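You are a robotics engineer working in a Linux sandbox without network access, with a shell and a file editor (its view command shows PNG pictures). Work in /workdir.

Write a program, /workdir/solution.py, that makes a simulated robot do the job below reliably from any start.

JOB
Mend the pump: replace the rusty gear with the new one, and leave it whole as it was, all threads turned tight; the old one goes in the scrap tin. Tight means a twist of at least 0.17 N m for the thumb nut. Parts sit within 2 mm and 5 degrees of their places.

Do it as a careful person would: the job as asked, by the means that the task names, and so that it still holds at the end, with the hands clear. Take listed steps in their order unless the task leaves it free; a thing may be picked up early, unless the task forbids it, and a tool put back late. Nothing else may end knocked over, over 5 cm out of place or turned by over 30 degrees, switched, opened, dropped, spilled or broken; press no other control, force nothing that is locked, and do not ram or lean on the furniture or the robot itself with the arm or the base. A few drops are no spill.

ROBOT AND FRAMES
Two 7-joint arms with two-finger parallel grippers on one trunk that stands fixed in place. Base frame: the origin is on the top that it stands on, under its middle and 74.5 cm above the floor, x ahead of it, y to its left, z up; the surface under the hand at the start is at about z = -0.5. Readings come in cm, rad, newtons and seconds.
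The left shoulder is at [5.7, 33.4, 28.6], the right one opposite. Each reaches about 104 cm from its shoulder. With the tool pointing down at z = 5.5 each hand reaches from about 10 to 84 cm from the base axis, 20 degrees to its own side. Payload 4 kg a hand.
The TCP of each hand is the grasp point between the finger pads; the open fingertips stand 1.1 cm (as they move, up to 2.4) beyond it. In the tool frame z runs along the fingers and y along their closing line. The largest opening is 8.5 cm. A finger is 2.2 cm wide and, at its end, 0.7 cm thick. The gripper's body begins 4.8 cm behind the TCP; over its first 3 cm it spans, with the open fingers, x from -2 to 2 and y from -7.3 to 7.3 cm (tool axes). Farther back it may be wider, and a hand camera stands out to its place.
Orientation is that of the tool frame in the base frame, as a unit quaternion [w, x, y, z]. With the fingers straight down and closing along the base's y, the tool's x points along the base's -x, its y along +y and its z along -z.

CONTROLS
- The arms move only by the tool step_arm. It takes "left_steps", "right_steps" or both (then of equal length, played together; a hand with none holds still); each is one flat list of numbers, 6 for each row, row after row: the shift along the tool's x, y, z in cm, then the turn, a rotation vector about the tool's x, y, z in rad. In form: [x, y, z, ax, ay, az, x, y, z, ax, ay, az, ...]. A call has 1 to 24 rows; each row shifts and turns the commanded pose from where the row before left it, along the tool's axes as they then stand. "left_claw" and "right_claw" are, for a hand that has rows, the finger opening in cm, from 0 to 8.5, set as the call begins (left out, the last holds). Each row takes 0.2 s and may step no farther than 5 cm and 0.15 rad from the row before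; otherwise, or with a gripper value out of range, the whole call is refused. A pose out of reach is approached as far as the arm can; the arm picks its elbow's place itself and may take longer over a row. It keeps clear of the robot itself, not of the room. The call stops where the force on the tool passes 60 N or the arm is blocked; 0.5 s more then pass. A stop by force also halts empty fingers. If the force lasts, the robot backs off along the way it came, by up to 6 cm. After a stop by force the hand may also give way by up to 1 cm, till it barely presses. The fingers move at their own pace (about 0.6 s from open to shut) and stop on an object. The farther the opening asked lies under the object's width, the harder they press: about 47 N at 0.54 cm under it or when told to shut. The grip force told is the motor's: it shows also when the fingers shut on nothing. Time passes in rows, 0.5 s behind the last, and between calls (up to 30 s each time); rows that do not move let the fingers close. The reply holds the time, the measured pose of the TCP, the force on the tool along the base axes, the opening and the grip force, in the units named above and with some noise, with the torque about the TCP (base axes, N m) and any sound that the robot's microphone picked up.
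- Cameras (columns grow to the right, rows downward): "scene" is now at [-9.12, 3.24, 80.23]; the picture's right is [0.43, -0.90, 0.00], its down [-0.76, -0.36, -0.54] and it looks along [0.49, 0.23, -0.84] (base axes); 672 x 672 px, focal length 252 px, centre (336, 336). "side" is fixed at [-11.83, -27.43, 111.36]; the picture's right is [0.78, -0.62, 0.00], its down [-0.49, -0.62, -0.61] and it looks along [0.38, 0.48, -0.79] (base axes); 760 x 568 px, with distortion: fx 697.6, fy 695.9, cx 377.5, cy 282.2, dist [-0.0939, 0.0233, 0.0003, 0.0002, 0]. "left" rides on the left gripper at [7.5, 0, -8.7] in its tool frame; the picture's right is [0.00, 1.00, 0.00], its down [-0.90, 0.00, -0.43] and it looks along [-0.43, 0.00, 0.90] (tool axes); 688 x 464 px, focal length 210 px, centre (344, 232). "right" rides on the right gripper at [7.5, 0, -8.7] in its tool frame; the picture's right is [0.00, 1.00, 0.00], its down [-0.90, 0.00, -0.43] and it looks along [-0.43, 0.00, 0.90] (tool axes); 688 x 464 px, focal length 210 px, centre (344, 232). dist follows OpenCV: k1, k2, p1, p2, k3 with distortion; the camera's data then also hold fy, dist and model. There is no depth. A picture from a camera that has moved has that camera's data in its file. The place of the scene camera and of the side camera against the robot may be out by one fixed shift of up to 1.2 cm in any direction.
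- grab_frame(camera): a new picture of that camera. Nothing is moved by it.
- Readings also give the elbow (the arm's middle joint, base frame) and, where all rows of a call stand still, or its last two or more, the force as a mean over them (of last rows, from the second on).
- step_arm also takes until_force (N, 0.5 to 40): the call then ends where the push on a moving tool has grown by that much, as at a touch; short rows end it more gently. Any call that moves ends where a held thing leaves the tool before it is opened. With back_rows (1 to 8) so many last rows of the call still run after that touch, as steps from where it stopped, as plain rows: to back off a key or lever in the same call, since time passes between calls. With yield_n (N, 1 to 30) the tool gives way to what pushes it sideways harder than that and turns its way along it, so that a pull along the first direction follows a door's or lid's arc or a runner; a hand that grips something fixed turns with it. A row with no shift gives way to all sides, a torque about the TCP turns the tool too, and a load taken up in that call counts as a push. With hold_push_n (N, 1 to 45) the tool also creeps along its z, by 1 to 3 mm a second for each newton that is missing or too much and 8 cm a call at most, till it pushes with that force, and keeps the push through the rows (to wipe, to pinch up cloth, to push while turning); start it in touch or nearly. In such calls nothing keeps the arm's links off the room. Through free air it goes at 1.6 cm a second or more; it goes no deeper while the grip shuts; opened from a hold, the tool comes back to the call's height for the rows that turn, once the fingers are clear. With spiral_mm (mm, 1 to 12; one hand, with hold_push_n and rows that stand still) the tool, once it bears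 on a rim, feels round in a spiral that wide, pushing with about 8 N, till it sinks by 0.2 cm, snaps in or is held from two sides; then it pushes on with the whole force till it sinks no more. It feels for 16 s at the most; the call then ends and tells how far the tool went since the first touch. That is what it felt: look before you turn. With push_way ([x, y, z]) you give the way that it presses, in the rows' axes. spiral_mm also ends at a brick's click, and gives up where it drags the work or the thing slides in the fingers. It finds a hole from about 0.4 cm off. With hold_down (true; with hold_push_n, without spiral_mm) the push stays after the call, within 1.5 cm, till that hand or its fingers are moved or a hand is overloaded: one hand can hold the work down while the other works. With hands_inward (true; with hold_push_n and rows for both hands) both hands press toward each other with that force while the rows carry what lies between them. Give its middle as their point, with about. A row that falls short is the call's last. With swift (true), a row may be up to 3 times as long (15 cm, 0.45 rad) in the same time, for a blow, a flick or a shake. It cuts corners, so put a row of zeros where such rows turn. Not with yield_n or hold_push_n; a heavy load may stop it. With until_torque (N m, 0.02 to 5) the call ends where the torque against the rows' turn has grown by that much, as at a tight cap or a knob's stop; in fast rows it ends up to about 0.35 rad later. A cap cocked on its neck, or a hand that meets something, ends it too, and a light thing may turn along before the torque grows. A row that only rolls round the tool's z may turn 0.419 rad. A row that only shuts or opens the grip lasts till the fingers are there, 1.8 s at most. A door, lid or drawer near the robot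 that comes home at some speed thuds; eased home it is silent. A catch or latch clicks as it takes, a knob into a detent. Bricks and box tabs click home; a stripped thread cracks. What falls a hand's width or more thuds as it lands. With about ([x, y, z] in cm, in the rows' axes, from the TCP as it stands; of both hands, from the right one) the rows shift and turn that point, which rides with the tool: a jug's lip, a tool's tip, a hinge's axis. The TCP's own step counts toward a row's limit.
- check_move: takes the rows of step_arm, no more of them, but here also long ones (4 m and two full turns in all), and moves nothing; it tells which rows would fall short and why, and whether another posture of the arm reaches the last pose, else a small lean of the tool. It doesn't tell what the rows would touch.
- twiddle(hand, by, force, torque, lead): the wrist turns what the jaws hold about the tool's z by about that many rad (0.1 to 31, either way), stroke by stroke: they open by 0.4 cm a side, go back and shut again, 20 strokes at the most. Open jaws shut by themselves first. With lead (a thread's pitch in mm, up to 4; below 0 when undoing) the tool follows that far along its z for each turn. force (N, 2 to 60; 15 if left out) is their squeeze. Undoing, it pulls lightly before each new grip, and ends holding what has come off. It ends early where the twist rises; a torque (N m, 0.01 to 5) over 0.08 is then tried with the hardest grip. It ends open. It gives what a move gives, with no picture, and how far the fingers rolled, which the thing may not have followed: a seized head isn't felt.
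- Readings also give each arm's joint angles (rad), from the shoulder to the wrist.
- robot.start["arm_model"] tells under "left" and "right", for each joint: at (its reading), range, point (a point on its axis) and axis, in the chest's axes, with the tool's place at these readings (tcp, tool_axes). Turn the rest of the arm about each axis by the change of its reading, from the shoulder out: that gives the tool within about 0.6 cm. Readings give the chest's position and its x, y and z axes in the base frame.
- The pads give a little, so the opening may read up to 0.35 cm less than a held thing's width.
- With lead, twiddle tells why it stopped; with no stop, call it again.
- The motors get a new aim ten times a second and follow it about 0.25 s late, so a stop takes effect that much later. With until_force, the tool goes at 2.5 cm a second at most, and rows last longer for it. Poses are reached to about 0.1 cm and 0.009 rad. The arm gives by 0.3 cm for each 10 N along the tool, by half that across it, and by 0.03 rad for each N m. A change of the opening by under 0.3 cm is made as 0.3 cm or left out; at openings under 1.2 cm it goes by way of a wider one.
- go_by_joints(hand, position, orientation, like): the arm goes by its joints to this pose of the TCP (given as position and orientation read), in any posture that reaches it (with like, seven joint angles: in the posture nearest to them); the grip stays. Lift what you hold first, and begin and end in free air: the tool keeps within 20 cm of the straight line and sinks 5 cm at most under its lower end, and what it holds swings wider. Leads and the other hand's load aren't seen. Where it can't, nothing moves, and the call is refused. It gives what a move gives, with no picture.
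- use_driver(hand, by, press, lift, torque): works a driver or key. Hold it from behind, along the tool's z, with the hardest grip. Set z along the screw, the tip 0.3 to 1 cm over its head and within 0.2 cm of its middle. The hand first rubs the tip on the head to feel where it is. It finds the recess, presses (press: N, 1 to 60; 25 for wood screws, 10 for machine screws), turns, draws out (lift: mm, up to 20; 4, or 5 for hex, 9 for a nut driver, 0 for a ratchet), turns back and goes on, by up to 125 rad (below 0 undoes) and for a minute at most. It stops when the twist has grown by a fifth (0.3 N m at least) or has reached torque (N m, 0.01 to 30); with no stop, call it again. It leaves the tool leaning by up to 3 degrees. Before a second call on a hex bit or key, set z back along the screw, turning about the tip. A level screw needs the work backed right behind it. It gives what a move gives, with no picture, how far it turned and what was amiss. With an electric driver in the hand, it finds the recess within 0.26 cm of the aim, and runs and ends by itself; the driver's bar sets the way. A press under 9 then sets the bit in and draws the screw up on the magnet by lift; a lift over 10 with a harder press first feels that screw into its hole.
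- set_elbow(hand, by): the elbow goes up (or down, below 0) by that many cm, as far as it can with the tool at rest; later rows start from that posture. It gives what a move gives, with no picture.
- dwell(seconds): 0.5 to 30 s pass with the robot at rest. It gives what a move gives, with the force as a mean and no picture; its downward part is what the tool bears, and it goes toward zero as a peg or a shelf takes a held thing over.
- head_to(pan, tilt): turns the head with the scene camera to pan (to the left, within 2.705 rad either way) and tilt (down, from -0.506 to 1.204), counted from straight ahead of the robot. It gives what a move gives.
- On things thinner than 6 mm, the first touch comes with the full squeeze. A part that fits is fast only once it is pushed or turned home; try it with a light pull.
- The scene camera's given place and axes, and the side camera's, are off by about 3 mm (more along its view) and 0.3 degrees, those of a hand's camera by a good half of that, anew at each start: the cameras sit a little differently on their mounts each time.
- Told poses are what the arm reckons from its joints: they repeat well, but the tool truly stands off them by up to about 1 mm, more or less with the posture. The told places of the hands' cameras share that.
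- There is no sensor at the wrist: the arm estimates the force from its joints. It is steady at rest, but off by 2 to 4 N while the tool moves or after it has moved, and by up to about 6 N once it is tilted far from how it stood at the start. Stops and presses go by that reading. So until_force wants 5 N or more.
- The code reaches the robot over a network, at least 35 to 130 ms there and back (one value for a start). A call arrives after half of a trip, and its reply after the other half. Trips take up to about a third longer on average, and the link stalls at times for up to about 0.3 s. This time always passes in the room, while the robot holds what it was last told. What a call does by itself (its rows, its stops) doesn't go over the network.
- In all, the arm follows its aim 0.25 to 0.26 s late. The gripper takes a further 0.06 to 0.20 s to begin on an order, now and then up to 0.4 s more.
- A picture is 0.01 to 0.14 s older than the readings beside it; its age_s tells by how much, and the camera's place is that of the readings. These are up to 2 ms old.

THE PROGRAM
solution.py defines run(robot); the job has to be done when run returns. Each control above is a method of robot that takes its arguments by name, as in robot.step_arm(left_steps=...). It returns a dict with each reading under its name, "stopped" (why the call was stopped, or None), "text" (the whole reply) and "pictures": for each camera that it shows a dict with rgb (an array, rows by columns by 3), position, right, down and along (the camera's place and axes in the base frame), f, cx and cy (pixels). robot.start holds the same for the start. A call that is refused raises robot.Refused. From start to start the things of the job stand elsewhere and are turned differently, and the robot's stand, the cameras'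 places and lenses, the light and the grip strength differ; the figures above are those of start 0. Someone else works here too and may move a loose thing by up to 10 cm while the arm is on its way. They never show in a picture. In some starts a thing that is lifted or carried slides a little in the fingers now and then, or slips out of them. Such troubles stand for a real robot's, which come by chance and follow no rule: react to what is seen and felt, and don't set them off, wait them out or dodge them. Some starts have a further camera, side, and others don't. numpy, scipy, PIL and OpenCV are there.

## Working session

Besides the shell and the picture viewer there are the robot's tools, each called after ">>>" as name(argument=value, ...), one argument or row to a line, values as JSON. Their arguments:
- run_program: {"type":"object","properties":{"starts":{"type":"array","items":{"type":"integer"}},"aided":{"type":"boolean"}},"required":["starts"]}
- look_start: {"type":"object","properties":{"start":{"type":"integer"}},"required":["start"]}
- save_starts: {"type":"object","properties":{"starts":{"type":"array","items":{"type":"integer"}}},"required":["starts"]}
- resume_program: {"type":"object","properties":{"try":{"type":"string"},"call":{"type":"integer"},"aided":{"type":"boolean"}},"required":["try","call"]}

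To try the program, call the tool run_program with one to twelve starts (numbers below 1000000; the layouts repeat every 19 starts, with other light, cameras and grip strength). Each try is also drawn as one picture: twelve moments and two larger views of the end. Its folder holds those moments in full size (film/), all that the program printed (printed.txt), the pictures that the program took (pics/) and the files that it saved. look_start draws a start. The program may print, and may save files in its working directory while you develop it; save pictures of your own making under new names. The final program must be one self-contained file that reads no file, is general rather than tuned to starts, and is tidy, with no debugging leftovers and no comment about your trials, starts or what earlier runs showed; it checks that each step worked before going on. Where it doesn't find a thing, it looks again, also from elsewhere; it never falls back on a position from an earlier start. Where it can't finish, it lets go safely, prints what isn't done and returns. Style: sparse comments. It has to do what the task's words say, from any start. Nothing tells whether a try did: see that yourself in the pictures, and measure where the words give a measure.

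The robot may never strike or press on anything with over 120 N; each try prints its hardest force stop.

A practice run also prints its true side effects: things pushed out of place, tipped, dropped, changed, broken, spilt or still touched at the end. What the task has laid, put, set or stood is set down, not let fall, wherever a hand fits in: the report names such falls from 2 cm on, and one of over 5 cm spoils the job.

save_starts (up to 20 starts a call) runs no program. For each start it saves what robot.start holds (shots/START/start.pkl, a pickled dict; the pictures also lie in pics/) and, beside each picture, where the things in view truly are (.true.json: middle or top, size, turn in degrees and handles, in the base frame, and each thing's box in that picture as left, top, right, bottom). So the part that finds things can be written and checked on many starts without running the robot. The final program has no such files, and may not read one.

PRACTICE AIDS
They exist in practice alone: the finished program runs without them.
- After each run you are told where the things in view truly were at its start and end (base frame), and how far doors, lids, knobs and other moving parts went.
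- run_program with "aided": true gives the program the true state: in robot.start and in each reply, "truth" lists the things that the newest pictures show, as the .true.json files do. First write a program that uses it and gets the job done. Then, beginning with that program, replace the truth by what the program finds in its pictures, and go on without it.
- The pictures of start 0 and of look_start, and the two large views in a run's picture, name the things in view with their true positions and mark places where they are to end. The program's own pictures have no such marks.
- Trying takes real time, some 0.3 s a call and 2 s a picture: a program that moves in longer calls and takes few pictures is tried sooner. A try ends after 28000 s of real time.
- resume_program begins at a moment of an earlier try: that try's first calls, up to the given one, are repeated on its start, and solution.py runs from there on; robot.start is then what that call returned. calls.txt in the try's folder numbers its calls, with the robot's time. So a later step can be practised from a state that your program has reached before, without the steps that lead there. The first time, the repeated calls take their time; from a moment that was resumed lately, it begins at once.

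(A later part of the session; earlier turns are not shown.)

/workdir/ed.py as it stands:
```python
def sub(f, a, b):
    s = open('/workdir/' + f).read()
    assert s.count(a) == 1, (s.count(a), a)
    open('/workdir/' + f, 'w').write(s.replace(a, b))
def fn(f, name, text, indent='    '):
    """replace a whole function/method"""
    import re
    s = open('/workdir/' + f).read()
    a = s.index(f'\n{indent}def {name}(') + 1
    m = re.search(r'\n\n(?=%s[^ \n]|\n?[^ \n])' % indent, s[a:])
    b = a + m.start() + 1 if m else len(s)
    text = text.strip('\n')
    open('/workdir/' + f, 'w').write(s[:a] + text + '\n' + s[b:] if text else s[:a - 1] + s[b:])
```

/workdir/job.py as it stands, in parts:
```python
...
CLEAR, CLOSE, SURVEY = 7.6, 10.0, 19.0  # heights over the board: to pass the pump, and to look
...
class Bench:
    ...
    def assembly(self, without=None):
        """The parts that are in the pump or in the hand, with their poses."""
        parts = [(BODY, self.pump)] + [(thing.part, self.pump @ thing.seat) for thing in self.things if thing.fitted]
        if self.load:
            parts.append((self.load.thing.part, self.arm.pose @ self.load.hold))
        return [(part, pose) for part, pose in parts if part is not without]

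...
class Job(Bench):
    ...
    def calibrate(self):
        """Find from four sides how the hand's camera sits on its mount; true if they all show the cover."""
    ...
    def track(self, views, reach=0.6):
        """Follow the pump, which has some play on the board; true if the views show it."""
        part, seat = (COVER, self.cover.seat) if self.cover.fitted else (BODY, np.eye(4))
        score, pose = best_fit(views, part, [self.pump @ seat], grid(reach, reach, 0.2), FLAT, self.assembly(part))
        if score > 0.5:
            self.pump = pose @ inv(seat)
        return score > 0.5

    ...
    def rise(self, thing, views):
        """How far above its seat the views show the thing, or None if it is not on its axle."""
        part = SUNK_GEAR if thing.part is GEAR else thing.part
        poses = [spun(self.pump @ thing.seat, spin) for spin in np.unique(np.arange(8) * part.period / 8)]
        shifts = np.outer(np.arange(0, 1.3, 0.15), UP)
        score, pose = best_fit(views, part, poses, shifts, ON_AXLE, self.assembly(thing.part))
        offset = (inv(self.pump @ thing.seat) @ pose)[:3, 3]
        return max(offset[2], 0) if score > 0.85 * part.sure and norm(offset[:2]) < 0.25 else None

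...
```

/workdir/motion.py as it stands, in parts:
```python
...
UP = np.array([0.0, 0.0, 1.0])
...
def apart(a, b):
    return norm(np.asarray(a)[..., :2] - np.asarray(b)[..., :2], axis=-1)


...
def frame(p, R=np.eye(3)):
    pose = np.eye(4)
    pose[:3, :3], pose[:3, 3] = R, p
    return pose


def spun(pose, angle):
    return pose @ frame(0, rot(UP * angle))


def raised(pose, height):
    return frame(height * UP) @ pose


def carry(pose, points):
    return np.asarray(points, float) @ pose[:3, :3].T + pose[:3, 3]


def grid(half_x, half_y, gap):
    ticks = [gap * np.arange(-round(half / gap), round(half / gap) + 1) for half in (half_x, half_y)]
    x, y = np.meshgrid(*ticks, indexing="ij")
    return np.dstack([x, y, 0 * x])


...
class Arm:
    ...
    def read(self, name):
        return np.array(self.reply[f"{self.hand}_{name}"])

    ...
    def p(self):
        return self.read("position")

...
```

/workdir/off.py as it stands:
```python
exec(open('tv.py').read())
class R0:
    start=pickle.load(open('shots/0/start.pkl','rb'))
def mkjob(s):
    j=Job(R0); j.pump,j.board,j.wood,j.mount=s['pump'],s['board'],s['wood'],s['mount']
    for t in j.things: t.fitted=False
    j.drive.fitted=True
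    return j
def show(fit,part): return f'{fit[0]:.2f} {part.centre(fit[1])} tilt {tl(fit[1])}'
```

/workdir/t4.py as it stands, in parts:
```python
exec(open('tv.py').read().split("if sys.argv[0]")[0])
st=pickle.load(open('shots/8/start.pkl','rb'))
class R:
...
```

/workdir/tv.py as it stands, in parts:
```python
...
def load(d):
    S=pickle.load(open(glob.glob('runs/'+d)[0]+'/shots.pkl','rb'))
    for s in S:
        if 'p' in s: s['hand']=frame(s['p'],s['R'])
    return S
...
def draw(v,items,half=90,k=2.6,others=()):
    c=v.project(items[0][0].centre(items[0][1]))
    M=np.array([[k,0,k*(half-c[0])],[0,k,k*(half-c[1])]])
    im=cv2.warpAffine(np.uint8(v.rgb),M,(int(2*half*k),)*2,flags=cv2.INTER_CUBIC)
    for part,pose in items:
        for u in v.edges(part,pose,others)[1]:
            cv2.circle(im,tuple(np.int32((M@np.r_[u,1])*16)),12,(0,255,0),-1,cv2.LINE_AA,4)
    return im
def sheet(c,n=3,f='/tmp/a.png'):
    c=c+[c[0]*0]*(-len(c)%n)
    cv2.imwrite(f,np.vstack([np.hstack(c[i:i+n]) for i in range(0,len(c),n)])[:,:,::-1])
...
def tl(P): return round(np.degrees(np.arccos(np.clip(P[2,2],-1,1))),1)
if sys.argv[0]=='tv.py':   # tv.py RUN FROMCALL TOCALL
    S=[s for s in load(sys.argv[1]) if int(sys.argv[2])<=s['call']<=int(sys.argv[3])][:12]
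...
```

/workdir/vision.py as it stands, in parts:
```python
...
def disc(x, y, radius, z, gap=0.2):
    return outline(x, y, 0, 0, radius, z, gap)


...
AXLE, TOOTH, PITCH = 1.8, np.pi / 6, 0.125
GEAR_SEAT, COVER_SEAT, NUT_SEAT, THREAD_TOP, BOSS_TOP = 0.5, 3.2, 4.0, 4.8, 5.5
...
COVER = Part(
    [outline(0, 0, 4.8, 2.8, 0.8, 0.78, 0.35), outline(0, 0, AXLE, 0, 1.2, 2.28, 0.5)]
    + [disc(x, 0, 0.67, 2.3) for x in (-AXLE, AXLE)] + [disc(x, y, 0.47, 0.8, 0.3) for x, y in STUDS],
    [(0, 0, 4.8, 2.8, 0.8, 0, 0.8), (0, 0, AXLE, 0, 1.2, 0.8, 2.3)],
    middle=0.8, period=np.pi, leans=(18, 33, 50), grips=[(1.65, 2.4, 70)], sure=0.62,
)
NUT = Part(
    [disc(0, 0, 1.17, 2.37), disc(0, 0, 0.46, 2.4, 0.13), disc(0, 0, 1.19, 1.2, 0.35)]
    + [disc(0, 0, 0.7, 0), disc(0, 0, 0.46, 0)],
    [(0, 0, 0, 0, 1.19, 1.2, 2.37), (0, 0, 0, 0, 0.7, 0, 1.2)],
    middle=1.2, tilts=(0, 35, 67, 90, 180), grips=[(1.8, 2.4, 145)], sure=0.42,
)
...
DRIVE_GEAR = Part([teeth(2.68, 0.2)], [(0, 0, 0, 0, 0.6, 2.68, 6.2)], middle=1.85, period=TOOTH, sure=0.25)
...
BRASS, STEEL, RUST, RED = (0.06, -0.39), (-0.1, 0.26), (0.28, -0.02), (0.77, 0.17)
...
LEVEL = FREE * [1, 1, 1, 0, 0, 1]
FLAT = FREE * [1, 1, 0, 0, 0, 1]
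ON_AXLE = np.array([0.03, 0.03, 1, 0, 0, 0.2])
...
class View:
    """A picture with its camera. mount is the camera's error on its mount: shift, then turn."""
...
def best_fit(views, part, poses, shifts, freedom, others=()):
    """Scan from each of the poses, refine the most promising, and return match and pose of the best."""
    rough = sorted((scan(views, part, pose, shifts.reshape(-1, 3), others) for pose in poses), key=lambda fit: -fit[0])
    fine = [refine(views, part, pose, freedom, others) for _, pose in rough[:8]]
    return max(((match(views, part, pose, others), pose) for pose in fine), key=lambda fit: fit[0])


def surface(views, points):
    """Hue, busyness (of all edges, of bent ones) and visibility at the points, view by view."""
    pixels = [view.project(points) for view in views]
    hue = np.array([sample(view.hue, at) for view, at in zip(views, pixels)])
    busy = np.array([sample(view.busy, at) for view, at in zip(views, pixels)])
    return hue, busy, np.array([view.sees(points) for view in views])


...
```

>>> run_program(
  starts=[212,213,214,215,216,217,218,219,220,221,222,223],
)

```text
start 212: the program ran to its end; ended at 2074 s after 1304 calls; force stops 0; side effects: none; picture: runs/025_start212/film.png
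truly, at the start (base frame, cm): drive gear middle [32.4, 22.5, 4.9], turned -82.0 degrees; new gear middle [45.3, 16.4, 3.7], turned 145.0 degrees; pump cover middle [32.7, 20.7, 5.7], turned -82.0 degrees; thumb nut middle [29.4, 24.8, 6.5], turned -82.0 degrees; thumb nut middle [34.6, 25.6, 6.6], turned 94.0 degrees; thumb nut middle [30.7, 15.9, 6.6], turned 79.0 degrees; thumb nut middle [35.9, 16.7, 6.7], turned 143.0 degrees; rusty gear middle [32.9, 19.0, 4.2], turned -67.0 degrees; pump scrap top [30.8, 44.2, 1.7], turned -82.0 degrees; scrap tin middle [30.8, 44.2, 2.8], turned -82.0 degrees; pump body middle [32.7, 20.7, 4.1], turned -82.0 degrees; pump board middle [33.2, 20.8, 1.2], turned -82.0 degrees; leaflet middle [58.4, 25.8, 13.1], turned -81.0 degrees
truly, at the end (base frame, cm): drive gear middle [32.5, 22.6, 4.9], turned -82.0 degrees; new gear middle [33.0, 19.1, 4.2], turned -37.0 degrees; pump cover middle [32.8, 20.9, 5.7], turned -82.0 degrees; thumb nut middle [29.5, 24.9, 6.5], turned 149.0 degrees; thumb nut middle [34.7, 25.7, 6.5], turned 86.0 degrees; thumb nut middle [30.8, 16.0, 6.5], turned 68.0 degrees; thumb nut middle [35.9, 16.7, 6.5], turned -121.0 degrees; rusty gear middle [31.0, 44.2, 4.0], turned 89.0 degrees; pump scrap top [30.8, 44.3, 1.7], turned -82.0 degrees; pump body middle [32.7, 20.8, 4.1], turned -82.0 degrees; pump board middle [33.2, 20.9, 1.2], turned -82.0 degrees; scrap tin middle [30.8, 44.3, 2.8], turned -82.0 degrees; leaflet middle [58.4, 25.8, 13.1], turned -81.0 degrees
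The pump is mended.

start 213: the program ran to its end; ended at 2134 s after 1345 calls; force stops 0; side effects: none; picture: runs/025_start213/film.png
truly, at the start (base frame, cm): drive gear middle [39.2, -14.5, 4.8], turned -36.0 degrees; new gear middle [55.7, -30.1, 3.5], turned -88.0 degrees; pump cover middle [40.6, -15.6, 5.5], turned -36.0 degrees; thumb nut middle [35.5, -15.0, 6.6], turned -48.0 degrees; thumb nut middle [38.5, -10.8, 6.5], turned -11.0 degrees; thumb nut middle [42.7, -20.3, 6.4], turned -36.0 degrees; thumb nut middle [45.8, -16.1, 6.4], turned 155.0 degrees; rusty gear middle [42.1, -16.6, 4.0], turned -21.0 degrees; pump scrap top [22.5, -0.5, 1.6], turned -36.0 degrees; leaflet middle [55.9, 5.4, 12.9], turned -36.0 degrees; pump body middle [40.6, -15.6, 3.9], turned -36.0 degrees; pump board middle [40.9, -15.1, 1.0], turned -36.0 degrees; scrap tin middle [22.5, -0.5, 2.7], turned -36.0 degrees
truly, at the end (base frame, cm): drive gear middle [39.2, -14.5, 4.8], turned -37.0 degrees; new gear middle [42.1, -16.7, 4.0], turned -21.0 degrees; pump cover middle [40.7, -15.6, 5.5], turned -37.0 degrees; thumb nut middle [35.5, -15.0, 6.4], turned 59.0 degrees; thumb nut middle [38.6, -10.8, 6.4], turned -155.0 degrees; thumb nut middle [42.7, -20.4, 6.4], turned 74.0 degrees; thumb nut middle [45.8, -16.2, 6.4], turned 33.0 degrees; rusty gear middle [22.9, -0.4, 3.9], turned -113.0 degrees; pump scrap top [22.6, -0.5, 1.6], turned -36.0 degrees; pump body middle [40.7, -15.6, 3.9], turned -37.0 degrees; pump board middle [41.0, -15.2, 1.0], turned -36.0 degrees; leaflet middle [55.9, 5.4, 12.9], turned -36.0 degrees; scrap tin middle [22.6, -0.5, 2.7], turned -36.0 degrees
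Once more with the thumb nut: the thumb nut slipped out.
The pump is mended.

start 214: the program ran to its end; ended at 2148 s after 1369 calls; force stops 0; side effects: none; picture: runs/025_start214/film.png
truly, at the start (base frame, cm): drive gear middle [23.9, -8.5, 4.3], turned -82.0 degrees; new gear middle [23.8, -23.3, 3.0], turned -171.0 degrees; pump cover middle [24.1, -10.3, 5.0], turned -82.0 degrees; thumb nut middle [20.9, -6.2, 6.1], turned -98.0 degrees; thumb nut middle [26.1, -5.4, 6.0], turned -94.0 degrees; thumb nut middle [22.2, -15.1, 5.9], turned -82.0 degrees; thumb nut middle [27.3, -14.4, 5.9], turned -82.0 degrees; rusty gear middle [24.4, -12.0, 3.5], turned -67.0 degrees; pump scrap top [22.4, 13.2, 1.1], turned -82.0 degrees; leaflet middle [50.0, -6.0, 12.4], turned -83.0 degrees; scrap tin middle [22.4, 13.2, 2.2], turned -82.0 degrees; pump body middle [24.1, -10.3, 3.4], turned -82.0 degrees; pump board middle [24.6, -10.2, 0.5], turned -82.0 degrees
truly, at the end (base frame, cm): drive gear middle [23.9, -8.6, 4.3], turned -83.0 degrees; new gear middle [24.4, -12.1, 3.5], turned 111.0 degrees; pump cover middle [24.1, -10.4, 5.0], turned -83.0 degrees; thumb nut middle [21.0, -6.2, 5.9], turned -1.0 degrees; thumb nut middle [26.2, -5.5, 5.9], turned -104.0 degrees; thumb nut middle [22.1, -15.1, 5.9], turned 20.0 degrees; thumb nut middle [27.3, -14.5, 5.9], turned 151.0 degrees; rusty gear middle [22.3, 13.4, 3.4], turned 120.0 degrees; pump scrap top [22.4, 13.2, 1.1], turned -82.0 degrees; pump body middle [24.1, -10.3, 3.4], turned -83.0 degrees; pump board middle [24.6, -10.2, 0.5], turned -82.0 degrees; leaflet middle [50.0, -6.0, 12.4], turned -83.0 degrees; scrap tin middle [22.4, 13.2, 2.2], turned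 -82.0 degrees
Once more with the new gear: the new gear is no longer where it was.
The pump is mended.

start 215: the program ran to its end; ended at 2219 s after 1389 calls; force stops 0; side effects: none; picture: runs/025_start215/film.png
truly, at the start (base frame, cm): drive gear middle [34.2, 11.7, 4.7], turned -120.0 degrees; new gear middle [24.6, -5.8, 3.4], turned -111.0 degrees; pump cover middle [33.3, 10.2, 5.4], turned -120.0 degrees; thumb nut middle [33.4, 15.4, 6.3], turned 42.0 degrees; thumb nut middle [37.9, 12.7, 6.4], turned 75.0 degrees; thumb nut middle [28.8, 7.6, 6.4], turned 172.0 degrees; thumb nut middle [33.3, 5.0, 6.2], turned -120.0 degrees; rusty gear middle [32.4, 8.6, 3.9], turned -105.0 degrees; pump scrap top [46.5, 29.7, 1.5], turned -120.0 degrees; leaflet middle [55.4, -4.6, 12.8], turned -120.0 degrees; scrap tin middle [46.5, 29.7, 2.6], turned -120.0 degrees; pump body middle [33.3, 10.2, 3.8], turned -120.0 degrees; pump board middle [33.8, 9.9, 0.9], turned -120.0 degrees
truly, at the end (base frame, cm): drive gear middle [34.2, 11.7, 4.7], turned -119.0 degrees; new gear middle [32.3, 8.6, 3.9], turned -108.0 degrees; pump cover middle [33.2, 10.2, 5.4], turned -121.0 degrees; thumb nut middle [33.3, 15.4, 6.2], turned -94.0 degrees; thumb nut middle [37.8, 12.7, 6.2], turned 151.0 degrees; thumb nut middle [28.7, 7.7, 6.2], turned 165.0 degrees; thumb nut middle [33.2, 5.0, 6.2], turned 106.0 degrees; rusty gear middle [46.9, 30.2, 3.8], turned -122.0 degrees; pump scrap top [46.5, 29.7, 1.5], turned -120.0 degrees; pump body middle [33.3, 10.2, 3.8], turned -121.0 degrees; pump board middle [33.7, 9.9, 0.9], turned -120.0 degrees; scrap tin middle [46.5, 29.7, 2.6], turned -120.0 degrees; leaflet middle [55.4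, -4.6, 12.8], turned -120.0 degrees
Once more with the rusty gear: the rusty gear slipped out.
Once more with the new gear: the new gear needs a fresh grip.
The pump is mended.

start 216: the program ran to its end; ended at 2214 s after 1340 calls; force stops 0; side effects: none; picture: runs/025_start216/film.png
truly, at the start (base frame, cm): drive gear middle [48.2, -4.5, 4.1], turned -13.0 degrees; new gear middle [66.5, 2.8, 2.9], turned 89.0 degrees; pump cover middle [50.0, -4.9, 4.9], turned -13.0 degrees; thumb nut middle [45.0, -6.4, 5.7], turned -13.0 degrees; thumb nut middle [46.2, -1.3, 5.7], turned -13.0 degrees; thumb nut middle [53.8, -8.4, 5.7], turned -13.0 degrees; thumb nut middle [54.9, -3.3, 5.9], turned 167.0 degrees; rusty gear middle [51.7, -5.3, 3.4], turned 2.0 degrees; pump scrap top [27.4, 1.9, 0.9], turned -13.0 degrees; leaflet middle [55.8, 20.4, 12.3], turned -13.0 degrees; pump body middle [50.0, -4.9, 3.3], turned -13.0 degrees; scrap tin middle [27.4, 1.9, 2.0], turned -13.0 degrees; pump board middle [50.1, -4.4, 0.4], turned -13.0 degrees
truly, at the end (base frame, cm): drive gear middle [48.3, -4.4, 4.1], turned -13.0 degrees; new gear middle [51.9, -5.2, 3.4], turned -28.0 degrees; pump cover middle [50.1, -4.7, 4.9], turned -13.0 degrees; thumb nut middle [45.1, -6.3, 5.7], turned -134.0 degrees; thumb nut middle [46.3, -1.2, 5.7], turned -141.0 degrees; thumb nut middle [53.9, -8.3, 5.7], turned 87.0 degrees; thumb nut middle [55.0, -3.3, 5.7], turned -97.0 degrees; rusty gear middle [27.3, 1.9, 3.3], turned 152.0 degrees; pump scrap top [27.5, 1.9, 0.9], turned -13.0 degrees; pump body middle [50.1, -4.8, 3.3], turned -13.0 degrees; pump board middle [50.1, -4.3, 0.4], turned -13.0 degrees; leaflet middle [55.8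, 20.4, 12.3], turned -13.0 degrees; scrap tin middle [27.5, 1.9, 2.0], turned -13.0 degrees
The pump is mended.

start 217: the program ran to its end; ended at 2168 s after 1311 calls; force stops 0; side effects: none; picture: runs/025_start217/film.png
truly, at the start (base frame, cm): drive gear middle [34.1, 8.8, 4.6], turned -125.0 degrees; new gear middle [24.0, -13.6, 3.3], turned -69.0 degrees; pump cover middle [33.1, 7.3, 5.3], turned -125.0 degrees; thumb nut middle [33.6, 12.5, 6.3], turned 149.0 degrees; thumb nut middle [37.8, 9.5, 6.3], turned -170.0 degrees; thumb nut middle [28.4, 5.1, 6.2], turned -125.0 degrees; thumb nut middle [32.6, 2.1, 6.3], turned -26.0 degrees; rusty gear middle [32.0, 5.8, 3.8], turned -110.0 degrees; pump scrap top [47.9, 25.6, 1.4], turned -125.0 degrees; leaflet middle [54.3, -7.7, 12.7], turned -125.0 degrees; scrap tin middle [47.9, 25.6, 2.5], turned -125.0 degrees; pump body middle [33.1, 7.3, 3.7], turned -125.0 degrees; pump board middle [33.5, 7.0, 0.8], turned -125.0 degrees
truly, at the end (base frame, cm): drive gear middle [34.2, 8.7, 4.6], turned -130.0 degrees; new gear middle [32.1, 5.8, 3.8], turned 166.0 degrees; pump cover middle [33.2, 7.3, 5.3], turned -125.0 degrees; thumb nut middle [33.6, 12.4, 6.2], turned 142.0 degrees; thumb nut middle [37.9, 9.4, 6.2], turned -174.0 degrees; thumb nut middle [28.4, 5.1, 6.2], turned -18.0 degrees; thumb nut middle [32.6, 2.1, 6.2], turned -39.0 degrees; rusty gear middle [48.5, 25.5, 3.7], turned 69.0 degrees; pump scrap top [47.9, 25.6, 1.4], turned -125.0 degrees; pump body middle [33.1, 7.2, 3.7], turned -126.0 degrees; pump board middle [33.5, 7.0, 0.8], turned -125.0 degrees; scrap tin middle [47.9, 25.6, 2.5], turned -125.0 degrees; leaflet middle [54.3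, -7.7, 12.7], turned -125.0 degrees
The pump is mended.

start 218: the program ran to its end; ended at 2106 s after 1310 calls; force stops 0; side effects: none; picture: runs/025_start218/film.png
truly, at the start (base frame, cm): drive gear middle [45.1, 4.2, 4.6], turned -167.0 degrees; new gear middle [34.8, -1.1, 3.4], turned 23.0 degrees; pump cover middle [43.4, 3.7, 5.4], turned -167.0 degrees; thumb nut middle [47.2, 7.3, 6.4], turned -66.0 degrees; thumb nut middle [48.4, 2.3, 6.4], turned -176.0 degrees; thumb nut middle [38.4, 5.2, 6.2], turned -167.0 degrees; thumb nut middle [39.6, 0.2, 6.4], turned -118.0 degrees; rusty gear middle [41.6, 3.3, 3.9], turned -152.0 degrees; pump scrap top [66.6, 7.7, 1.4], turned -167.0 degrees; leaflet middle [47.2, -22.2, 12.8], turned -167.0 degrees; pump body middle [43.4, 3.7, 3.8], turned -167.0 degrees; pump board middle [43.5, 3.2, 0.9], turned -167.0 degrees; scrap tin middle [66.6, 7.7, 2.5], turned -167.0 degrees
truly, at the end (base frame, cm): drive gear middle [45.2, 4.2, 4.6], turned -167.0 degrees; new gear middle [41.7, 3.4, 3.9], turned -152.0 degrees; pump cover middle [43.5, 3.8, 5.4], turned -167.0 degrees; thumb nut middle [47.3, 7.3, 6.2], turned 36.0 degrees; thumb nut middle [48.4, 2.3, 6.2], turned -180.0 degrees; thumb nut middle [38.5, 5.3, 6.2], turned 68.0 degrees; thumb nut middle [39.7, 0.2, 6.2], turned 113.0 degrees; rusty gear middle [66.7, 7.6, 3.8], turned 100.0 degrees; pump scrap top [66.7, 7.7, 1.4], turned -167.0 degrees; pump body middle [43.5, 3.8, 3.8], turned -167.0 degrees; pump board middle [43.6, 3.3, 0.9], turned -167.0 degrees; scrap tin middle [66.7, 7.7, 2.5], turned -167.0 degrees; leaflet middle [47.2, -22.2, 12.8], turned -167.0 degrees
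Once more with the thumb nut: the thumb nut slipped out.
The pump is mended.

start 219: the program ran to its end; ended at 2074 s after 1319 calls; force stops 0; side effects: none; picture: runs/025_start219/film.png
truly, at the start (base frame, cm): drive gear middle [46.6, 15.2, 4.5], turned -150.0 degrees; new gear middle [32.1, -0.5, 3.2], turned 64.0 degrees; pump cover middle [45.0, 14.3, 5.2], turned -150.0 degrees; thumb nut middle [47.6, 18.8, 6.1], turned -49.0 degrees; thumb nut middle [50.2, 14.4, 6.1], turned -150.0 degrees; thumb nut middle [39.8, 14.3, 6.1], turned -150.0 degrees; thumb nut middle [42.4, 9.8, 6.2], turned -106.0 degrees; rusty gear middle [43.5, 13.4, 3.7], turned -135.0 degrees; pump scrap top [66.0, 24.9, 1.3], turned -150.0 degrees; leaflet middle [57.3, -9.5, 12.6], turned -150.0 degrees; pump body middle [45.0, 14.3, 3.6], turned -150.0 degrees; pump board middle [45.3, 13.9, 0.7], turned -150.0 degrees; scrap tin middle [66.0, 24.9, 2.4], turned -150.0 degrees
truly, at the end (base frame, cm): drive gear middle [46.6, 15.3, 4.5], turned -150.0 degrees; new gear middle [43.5, 13.5, 3.7], turned -105.0 degrees; pump cover middle [45.1, 14.4, 5.2], turned -150.0 degrees; thumb nut middle [47.6, 18.9, 6.1], turned -69.0 degrees; thumb nut middle [50.2, 14.4, 6.1], turned 82.0 degrees; thumb nut middle [39.8, 14.4, 6.1], turned 77.0 degrees; thumb nut middle [42.4, 9.9, 6.1], turned -132.0 degrees; rusty gear middle [66.2, 24.9, 3.6], turned 120.0 degrees; pump scrap top [66.1, 24.9, 1.3], turned -150.0 degrees; pump body middle [45.0, 14.4, 3.6], turned -150.0 degrees; pump board middle [45.3, 13.9, 0.7], turned -150.0 degrees; scrap tin middle [66.1, 24.9, 2.4], turned -150.0 degrees; leaflet middle [57.3, -9.5, 12.6], turned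 -150.0 degrees
The pump is mended.

start 220: the program ran to its end; ended at 2089 s after 1312 calls; force stops 0; side effects: none; picture: runs/025_start220/film.png
truly, at the start (base frame, cm): drive gear middle [39.1, 18.9, 5.0], turned -105.0 degrees; new gear middle [38.1, -4.9, 3.8], turned 76.0 degrees; pump cover middle [38.7, 17.1, 5.8], turned -105.0 degrees; thumb nut middle [37.3, 22.1, 6.6], turned -105.0 degrees; thumb nut middle [42.3, 20.8, 6.9], turned -112.0 degrees; thumb nut middle [35.0, 13.4, 6.6], turned -105.0 degrees; thumb nut middle [40.0, 12.1, 6.7], turned -124.0 degrees; rusty gear middle [38.2, 15.4, 4.3], turned -90.0 degrees; pump scrap top [46.1, 39.5, 1.8], turned -105.0 degrees; pump body middle [38.7, 17.1, 4.2], turned -105.0 degrees; scrap tin middle [46.1, 39.5, 2.9], turned -105.0 degrees; pump board middle [39.1, 17.0, 1.3], turned -105.0 degrees; leaflet middle [63.8, 10.6, 13.2], turned -105.0 degrees
truly, at the end (base frame, cm): drive gear middle [39.2, 18.8, 5.0], turned -106.0 degrees; new gear middle [38.3, 15.3, 4.3], turned 122.0 degrees; pump cover middle [38.7, 17.1, 5.8], turned -105.0 degrees; thumb nut middle [37.3, 22.1, 6.6], turned 127.0 degrees; thumb nut middle [42.4, 20.8, 6.6], turned 4.0 degrees; thumb nut middle [35.0, 13.4, 6.6], turned 136.0 degrees; thumb nut middle [40.1, 12.1, 6.6], turned -136.0 degrees; rusty gear middle [46.1, 39.3, 4.2], turned -178.0 degrees; pump scrap top [46.1, 39.5, 1.8], turned -105.0 degrees; pump body middle [38.7, 17.1, 4.2], turned -105.0 degrees; pump board middle [39.2, 17.0, 1.3], turned -105.0 degrees; leaflet middle [63.8, 10.6, 13.2], turned -105.0 degrees; scrap tin middle [46.1, 39.5, 2.9], turned -105.0 degrees
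Once more with the rusty gear: the rusty gear slipped out.
The pump is mended.

start 221: the program ran to its end; ended at 2293 s after 1463 calls; force stops 0; side effects: none; picture: runs/025_start221/film.png
truly, at the start (base frame, cm): drive gear middle [29.0, 26.1, 4.6], turned -82.0 degrees; new gear middle [39.5, 9.5, 3.4], turned -89.0 degrees; pump cover middle [29.2, 24.4, 5.4], turned -82.0 degrees; thumb nut middle [26.0, 28.5, 6.5], turned -131.0 degrees; thumb nut middle [31.2, 29.2, 6.5], turned -116.0 degrees; thumb nut middle [27.2, 19.6, 6.2], turned -82.0 degrees; thumb nut middle [32.4, 20.3, 6.3], turned -178.0 degrees; rusty gear middle [29.4, 22.6, 3.9], turned -67.0 degrees; pump scrap top [27.5, 47.9, 1.4], turned -82.0 degrees; pump body middle [29.2, 24.4, 3.8], turned -82.0 degrees; leaflet middle [54.8, 28.6, 12.8], turned -82.0 degrees; pump board middle [29.7, 24.4, 0.9], turned -82.0 degrees; scrap tin middle [27.5, 47.9, 2.5], turned -82.0 degrees
truly, at the end (base frame, cm): drive gear middle [29.0, 26.2, 4.6], turned -83.0 degrees; new gear middle [29.4, 22.6, 3.9], turned 23.0 degrees; pump cover middle [29.2, 24.4, 5.4], turned -83.0 degrees; thumb nut middle [26.0, 28.5, 6.2], turned -150.0 degrees; thumb nut middle [31.2, 29.2, 6.2], turned 5.0 degrees; thumb nut middle [27.2, 19.6, 6.2], turned 150.0 degrees; thumb nut middle [32.3, 20.2, 6.2], turned 166.0 degrees; rusty gear middle [27.5, 47.6, 3.7], turned 73.0 degrees; pump scrap top [27.5, 47.9, 1.4], turned -82.0 degrees; pump body middle [29.2, 24.4, 3.8], turned -83.0 degrees; pump board middle [29.7, 24.4, 0.9], turned -82.0 degrees; scrap tin middle [27.5, 47.9, 2.5], turned -82.0 degrees; leaflet middle [54.8, 28.6, 12.8], turned -82.0 degrees
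Once more with the new gear: the new gear needs a fresh grip.
Once more with the new gear: the new gear needs a fresh grip.
Once more with the cover: the cover is no longer where it was.
Once more with the thumb nut: the thumb nut needs a fresh grip.
The pump is mended.

start 222: the program ran to its end; ended at 2064 s after 1277 calls; force stops 0; side effects: none; picture: runs/025_start222/film.png
truly, at the start (base frame, cm): drive gear middle [26.0, 26.8, 4.5], turned -85.0 degrees; new gear middle [29.4, 4.6, 3.2], turned 17.0 degrees; pump cover middle [26.1, 25.0, 5.2], turned -85.0 degrees; thumb nut middle [23.1, 29.3, 6.2], turned -150.0 degrees; thumb nut middle [28.3, 29.8, 6.3], turned -137.0 degrees; thumb nut middle [24.0, 20.3, 6.3], turned 129.0 degrees; thumb nut middle [29.1, 20.8, 6.2], turned -20.0 degrees; rusty gear middle [26.3, 23.3, 3.7], turned -70.0 degrees; pump scrap top [25.5, 48.6, 1.3], turned -85.0 degrees; leaflet middle [52.0, 27.4, 12.6], turned -85.0 degrees; pump body middle [26.1, 25.0, 3.6], turned -85.0 degrees; scrap tin middle [25.5, 48.6, 2.4], turned -85.0 degrees; pump board middle [26.6, 25.1, 0.7], turned -85.0 degrees
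truly, at the end (base frame, cm): drive gear middle [26.0, 27.0, 4.5], turned -85.0 degrees; new gear middle [26.4, 23.4, 3.7], turned 170.0 degrees; pump cover middle [26.2, 25.2, 5.2], turned -85.0 degrees; thumb nut middle [23.2, 29.4, 6.1], turned -170.0 degrees; thumb nut middle [28.4, 29.9, 6.1], turned 88.0 degrees; thumb nut middle [24.0, 20.4, 6.1], turned -112.0 degrees; thumb nut middle [29.2, 20.9, 6.1], turned -30.0 degrees; rusty gear middle [25.7, 48.5, 3.5], turned 54.0 degrees; pump scrap top [25.5, 48.6, 1.3], turned -85.0 degrees; pump body middle [26.2, 25.1, 3.6], turned -85.0 degrees; pump board middle [26.6, 25.1, 0.7], turned -85.0 degrees; scrap tin middle [25.5, 48.6, 2.4], turned -85.0 degrees; leaflet middle [52.0, 27.4, 12.6], turned -85.0 degrees
The pump is mended.

start 223: the program ran to its end; ended at 964 s after 626 calls; force stops 0; side effects: none; picture: runs/025_start223/film.png
truly, at the start (base frame, cm): drive gear middle [28.7, 20.8, 4.4], turned -91.0 degrees; new gear middle [26.4, 5.4, 3.1], turned 65.0 degrees; pump cover middle [28.7, 19.0, 5.1], turned -91.0 degrees; thumb nut middle [26.1, 23.5, 6.1], turned -141.0 degrees; thumb nut middle [31.3, 23.5, 6.2], turned 63.0 degrees; thumb nut middle [26.0, 14.5, 6.0], turned -91.0 degrees; thumb nut middle [31.2, 14.5, 6.1], turned -114.0 degrees; rusty gear middle [28.6, 17.2, 3.6], turned -76.0 degrees; pump scrap top [30.4, 42.5, 1.2], turned -91.0 degrees; scrap tin middle [30.4, 42.5, 2.3], turned -91.0 degrees; leaflet middle [54.5, 12.4, 12.6], turned -90.0 degrees; pump body middle [28.7, 19.0, 3.5], turned -91.0 degrees; pump board middle [29.2, 19.0, 0.6], turned -91.0 degrees
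truly, at the end (base frame, cm): drive gear middle [28.6, 20.8, 4.4], turned -91.0 degrees; new gear middle [28.6, 17.2, 3.6], turned -135.0 degrees; pump cover middle [32.3, -6.9, 1.9], turned -91.0 degrees; thumb nut middle [38.4, 4.9, 2.0], turned -161.0 degrees; thumb nut middle [39.0, 23.4, 2.0], turned -179.0 degrees; thumb nut middle [39.1, 13.1, 2.0], turned 148.0 degrees; thumb nut middle [39.3, 17.9, 2.0], turned -111.0 degrees; rusty gear middle [30.4, 42.2, 3.4], turned 65.0 degrees; pump scrap top [30.4, 42.5, 1.2], turned -91.0 degrees; pump body middle [28.6, 19.0, 3.5], turned -91.0 degrees; pump board middle [29.2, 19.0, 0.6], turned -91.0 degrees; scrap tin middle [30.4, 42.5, 2.3], turned -91.0 degrees; leaflet middle [54.5, 12.4, 12.6], turned -90.0 degrees
Stopped: the drive gear is not in its place. Not done: fit the new gear, refit the cover, refit and tighten nut 1, refit and tighten nut 2, refit and tighten nut 3, refit and tighten nut 4.
```

```bash
cd /workdir && mkdir -p bak/025 && cp motion.py vision.py job.py solution.py bak/025/; cat pv.py; ls runs/025_start223/pics | tail -8; python pv.py 025_start223 560 630
```

```text
import sys,glob,cv2,numpy as np
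d=glob.glob('runs/'+sys.argv[1])[0]; a,b=int(sys.argv[2]),int(sys.argv[3])
F=[f for f in sorted(glob.glob(d+'/pics/*.png'),key=lambda f:int(f.split('/')[-1].split('_')[0])) if a<=int(f.split('/')[-1].split('_')[0])<=b][:12]
c=[cv2.putText(cv2.resize(cv2.imread(f)[20:340,130:560],(516,384),interpolation=cv2.INTER_CUBIC),f.split('/')[-1],(5,376),0,.6,(0,255,255),2) for f in F]
c+=[c[0]*0]*(-len(c)%3)
cv2.imwrite('/tmp/a.png',np.vstack([np.hstack(c[i:i+3]) for i in range(0,len(c),3)]))
658_right.json
658_right.png
670_right.json
670_right.png
674_right.json
674_right.png
679_right.json
679_right.png
```

View /tmp/a.png

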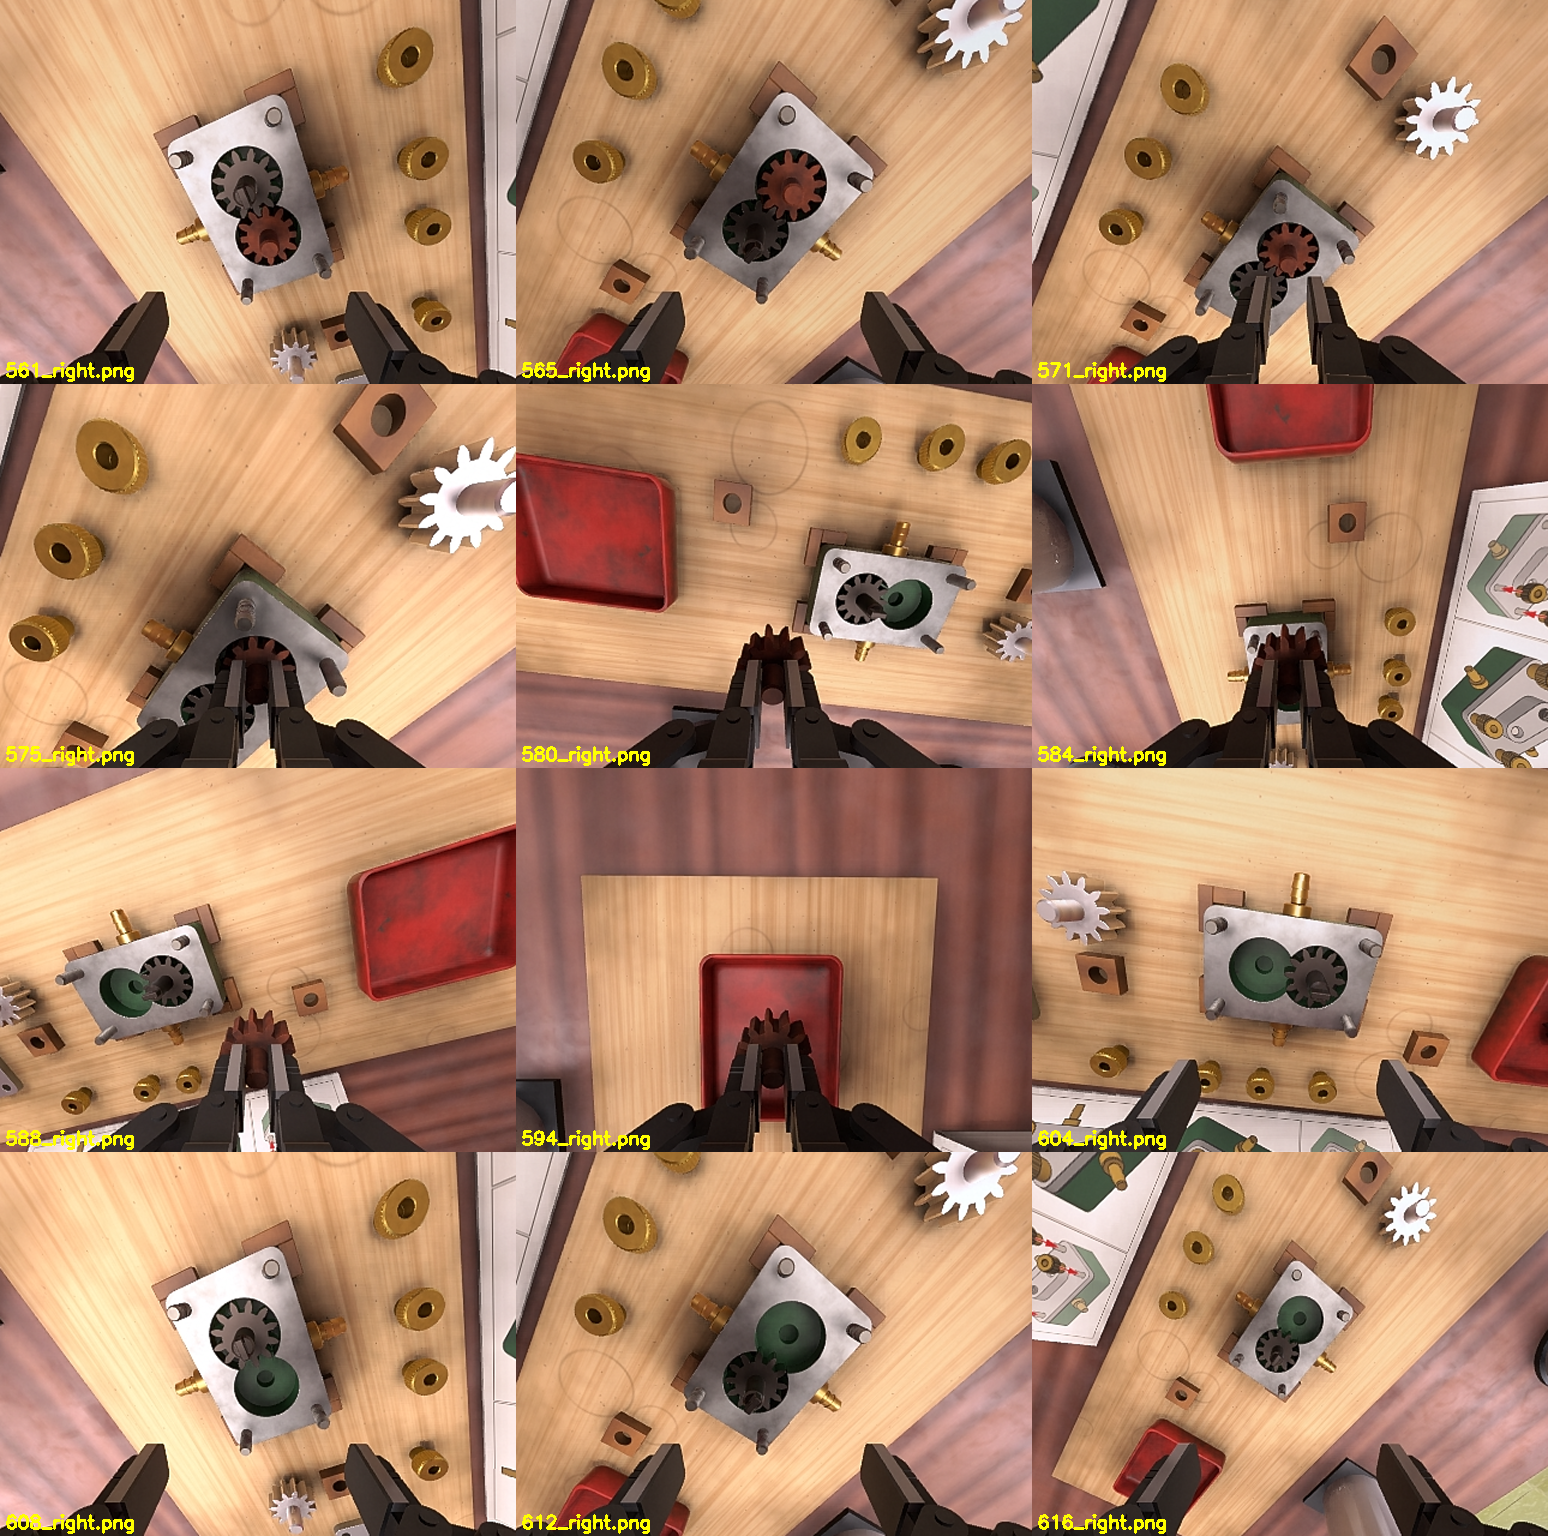

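```bash
cd /workdir && cat runs/025_start223/pics/679_right.json | head -c 900; echo; ls runs/025_start223/pics | grep png | head -14 | tr '\n' ' '; grep -n grab_frame runs/025_start223/calls.txt | tail -5; tail -12 runs/025_start223/calls.txt | cut -c1-200; cat pk.py | head -30
```

```text
{"position": [31.32, 15.34, 19.35], "right": [-0.8016, -0.5979, -0.0006], "down": [-0.5396, 0.7231, 0.4313], "along": [-0.2574, 0.346, -0.9022], "f": 210.0, "cx": 344.0, "cy": 232.0, "age_s": 0.035}
000_left.png 000_right.png 000_scene.png 000_side.png 008_scene.png 021_right.png 026_right.png 031_right.png 036_right.png 040_right.png 054_right.png 059_right.png 063_right.png 067_right.png 594:594 920.9 s grab_frame
604:604 934.4 s grab_frame
616:616 951.6 s grab_frame
620:620 956.5 s grab_frame
624:624 961.6 s grab_frame
615 951.5 s step_arm
616 951.6 s grab_frame
617 953.8 s step_arm
618 955.7 s step_arm
619 956.5 s step_arm
620 956.5 s grab_frame
621 958.7 s step_arm
622 960.8 s step_arm
623 961.5 s step_arm
624 961.6 s grab_frame
625 962.8 s step_arm
626 964.3 s step_arm
import sys; sys.argv=['x']
exec(open('/workdir/off.py').read())
S=load('021_start14')
j=mkjob(S[-1]); j.arm,j.idle=j.idle,j.arm; j.views=[mk(s) for s in S if s['call'] in (44,48,52)]
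j.arm.reaches=lambda p: True
def rep(tag,pose):
    h,w=j.plan_grip(j.new,pose); L=Load(j.new,w,inv(h)@pose,None)
    P=carry(h,hull(w+PLAY)); ov=np.maximum(j.board[2,3]+j.skyline(P,j.new)-P[:,2],0)
    print(tag,w,'slant',round(np.degrees(np.arctan2(h[2,0],-h[2,2]))),'skew',round(np.degrees(L.skew)),'roll',round(h[2,1],2),'ov',ov.sum().round(1))
for yaw in range(0,360,45):
    rep(('pocket',yaw),j.pump@frame([1.8,0,3.6],rot(UP*np.radians(yaw))@rot([0,np.radians(80),0]))@frame(-1.6*UP))
for tilt in (31,90,128,180):
    pose=next(GEAR.resting(carry(j.pump,[20,-4,0]),[tilt])); j.new.place=GEAR.centre(pose); rep(('board',tilt),pose)
```

```bash
cd /workdir && cat > fr.py <<'E'
# offline replay helpers for final-build runs
exec(open('/workdir/tv.py').read().split("if sys.argv[0]")[0])
import json
CAM=frame([7.5,0,-8.7],np.array([[0,1,0],[-0.9022,0,-0.4313],[-0.4313,0,0.9022]]).T)
def files(run): return sorted(glob.glob(f'runs/{run}/pics/*.png'),key=lambda f:int(f.split('/')[-1].split('_')[0]))
def view(f,mount,w=8.5):
    d=json.load(open(f[:-4]+'.json')); d['rgb']=cv2.imread(f)[:,:,::-1]
    T=frame(d['position'],np.array([d[n] for n in('right','down','along')]).T)
    return View(d,mount,T@inv(CAM),w)
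st=pickle.load(open('shots/8/start.pkl','rb'))
class R:
    start=st
    class Refused(Exception): pass
def job(run):
    F=[f for f in files(run) if 'scene' not in f and '000_' not in f]
    j=Job(R()); V=[view(f,j.mount) for f in F[1:5]]
    c=np.mean([v.hand[:3,3]+3*v.hand[:3,0] for v in V],0)-(CLOSE+.3)*UP
    sc,P=best_fit([view(F[0],j.mount)],COVER,[spun(frame(c+COVER_SEAT*UP),a) for a in np.arange(0,np.pi,.05)],grid(1.5,1.5,.25),LEVEL)
    j.pump=j.board=P@inv(j.cover.seat); j.circle=lambda *a: V
    assert j.calibrate()
    cover=j.pump@j.cover.seat
    shafts=[surface(V,carry(cover,disc(x,0,0.3,2.0)[:,:3]))[0] for x in(-AXLE,AXLE)]
    if ((shafts[0]-shafts[1])@np.subtract(RUST,STEEL)).mean()>0: j.pump=spun(j.pump,np.pi)
    j.board=j.pump
    return j,F
if sys.argv[0]=='fr.py':
    j,F=job('025_start223')
    for t in j.things: t.fitted=t is j.drive
    j.new.seat=j.old.seat; j.new.fitted=True
    V=[view(f,j.mount) for f in F[-3:]]
    print(j.mount,j.pump[:3,3],j.track(V),j.pump[:3,3])
    p0=j.pump
    for dz in (-.15,-.1,-.05,0,.05,.1,.15):
        j.pump=raised(p0,dz)
        seat=j.drive.seat
        for sp in (0,.03):
            poses=[spun(j.pump@seat,s+sp) for s in np.arange(8)*TOOTH/8]
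            sc,P=best_fit(V,DRIVE_GEAR,poses,np.outer(np.arange(0,1.3,.15),UP),ON_AXLE,j.assembly(DRIVE_GEAR))
            sc2,P2=best_fit(V,DRIVE_GEAR,poses,np.zeros(3),ON_AXLE*(FLAT>0))
            print(dz,round(sc,2),(inv(j.pump@seat)@P)[:3,3],round(sc2,2),(inv(j.pump@seat)@P2)[:3,3])
    sheet([draw(v,[(DRIVE_GEAR,P2)],60,4) for v in V])
E
python fr.py
```

```text
[ 0.    0.03  0.02 -0.   -0.   -0.  ] [28.62 18.93  0.71] True [28.6  18.94  0.71]
-0.15 0.57 [ 0.02 -0.01  0.07] 0.57 [ 0.01 -0.01  0.  ]
-0.15 0.57 [ 0.02 -0.01  0.07] 0.57 [ 0.01 -0.01  0.  ]
-0.1 0.57 [ 0.02 -0.01  0.02] 0.57 [ 0.02 -0.01  0.  ]
-0.1 0.57 [ 0.02 -0.01  0.02] 0.57 [ 0.02 -0.01  0.  ]
-0.05 0.57 [ 0.02 -0.01 -0.03] 0.56 [ 0.02 -0.01 -0.  ]
-0.05 0.57 [ 0.02 -0.01 -0.03] 0.56 [ 0.02 -0.01 -0.  ]
0 0.09 [ 0.04 -0.02  0.64] 0.55 [ 0.02 -0.01 -0.  ]
0 0.48 [ 0. -0.  0.] 0.55 [ 0.02 -0.01 -0.  ]
0.05 0.54 [ 0.01 -0.01 -0.06] 0.53 [ 0.02 -0.   -0.  ]
0.05 0.45 [ 0.01 -0.   -0.02] 0.53 [ 0.02 -0.   -0.  ]
0.1 0.09 [ 0.04 -0.02  0.54] 0.51 [ 0.02  0.   -0.  ]
0.1 0.38 [ 0.   -0.    0.01] 0.51 [ 0.02  0.01 -0.  ]
0.15 0.09 [ 0.04 -0.02  0.49] 0.47 [ 0.02  0.01 -0.  ]
0.15 0.38 [ 0.01 -0.01 -0.02] 0.47 [ 0.02  0.01 -0.  ]
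```

View /tmp/a.png

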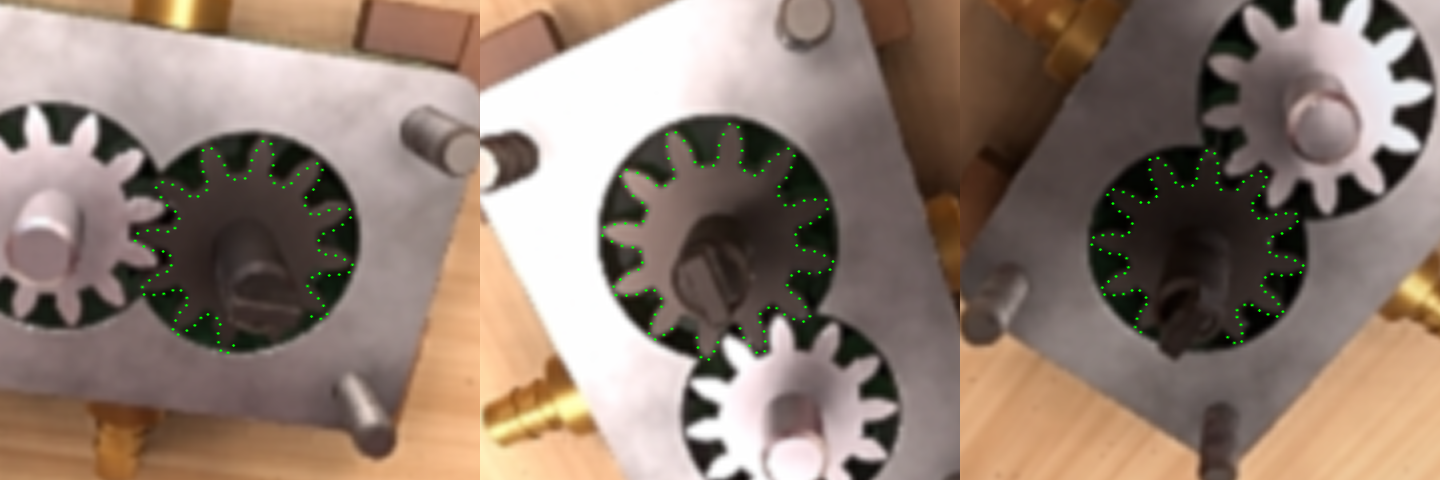

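```bash
cd /workdir && python - <<'E'
from ed import *
sub('job.py','''        score, pose = best_fit(views, part, poses, shifts, ON_AXLE, self.assembly(thing.part))
''','''        score, pose = best_fit(views, part, poses, shifts, ON_AXLE, self.assembly(NUT) if part is NUT else ())
''')
E
cat > dg4.py <<'E'
import sys; sys.argv=['x']
exec(open('fr.py').read())
from multiprocessing import Pool
_bf=best_fit
def probe(j,V,things):
    global best_fit
    out=[]; p0=j.pump
    for th in things:
        for dz in (-.12,0,.12):
            j.pump=raised(p0,dz); L=[]
            best_fit=lambda *a: L.append(_bf(*a)) or L[-1]
            h=j.rise(th,V); best_fit=_bf
            out.append((th.name,dz,round(float(L[0][0]),2),None if h is None else round(float(h),2)))
    j.pump=p0
    return out
def one(d):
    out=[]
    try: S=load(d)
    except Exception: return d,out
    done=set()
    for i in range(len(S)-3):
        g=S[i:i+3]
        if all('by' in s and 'view_pump' in s['by'] for s in g):
            T={t['name']:np.array(t['centre']) for s in g for t in s['truth'] or []}
            j=Job(R()); j.pump=S[i+3]['pump']; j.new.seat=j.old.seat
            at=lambda n,x: n in T and norm(carry(inv(j.pump),T[n])-x)<.3
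            if 'pump cover' in T and apart(T['pump cover'],j.pump[:3,3])<8: continue
            for th in (j.old,j.new):
                if at(th.name,[1.8,0,2.85]) and th.name not in done:
                    done.add(th.name); out+=probe(j,[mk(s) for s in g],[th,j.drive] if th is j.new else [th])
            if 'change_gear' in g[0]['by'] and 'e' not in done:
                done.add('e'); j.new.name='empty'; out+=probe(j,[mk(s) for s in g],[j.new])
    return d,out
D=sorted(d[5:] for d in glob.glob('runs/0[12]*') if glob.glob(d+'/shots.pkl') and d[5:8]>='015')
with Pool(2) as p: RR=p.map(one,D)
for n in ('rusty gear','new gear','drive gear','empty'):
    for dz in (-.12,0,.12):
        a=sorted((x[2],d,x[3]) for d,o in RR for x in o if x[0]==n and x[1]==dz)
        H=[x[2] for x in a if x[2] is not None]
        if a: print(n,dz,len(a),'low',a[:3],'high',a[-1][0],'none',len(a)-len(H),'hmax',max(H or [0]))
E
timeout 570 python dg4.py
```

```text
multiprocessing.pool.RemoteTraceback: 
"""
Traceback (most recent call last):
  File "/workdir/dg4.py", line 24, in one
    T={t['name']:np.array(t['centre']) for s in g for t in s['truth'] or []}
                          ~^^^^^^^^^^
KeyError: 'centre'
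"""

The above exception was the direct cause of the following exception:

Traceback (most recent call last):
  File "/workdir/dg4.py", line 35, in <module>
    with Pool(2) as p: RR=p.map(one,D)
                          ~~~~~^^^^^^^
KeyError: 'centre'
```

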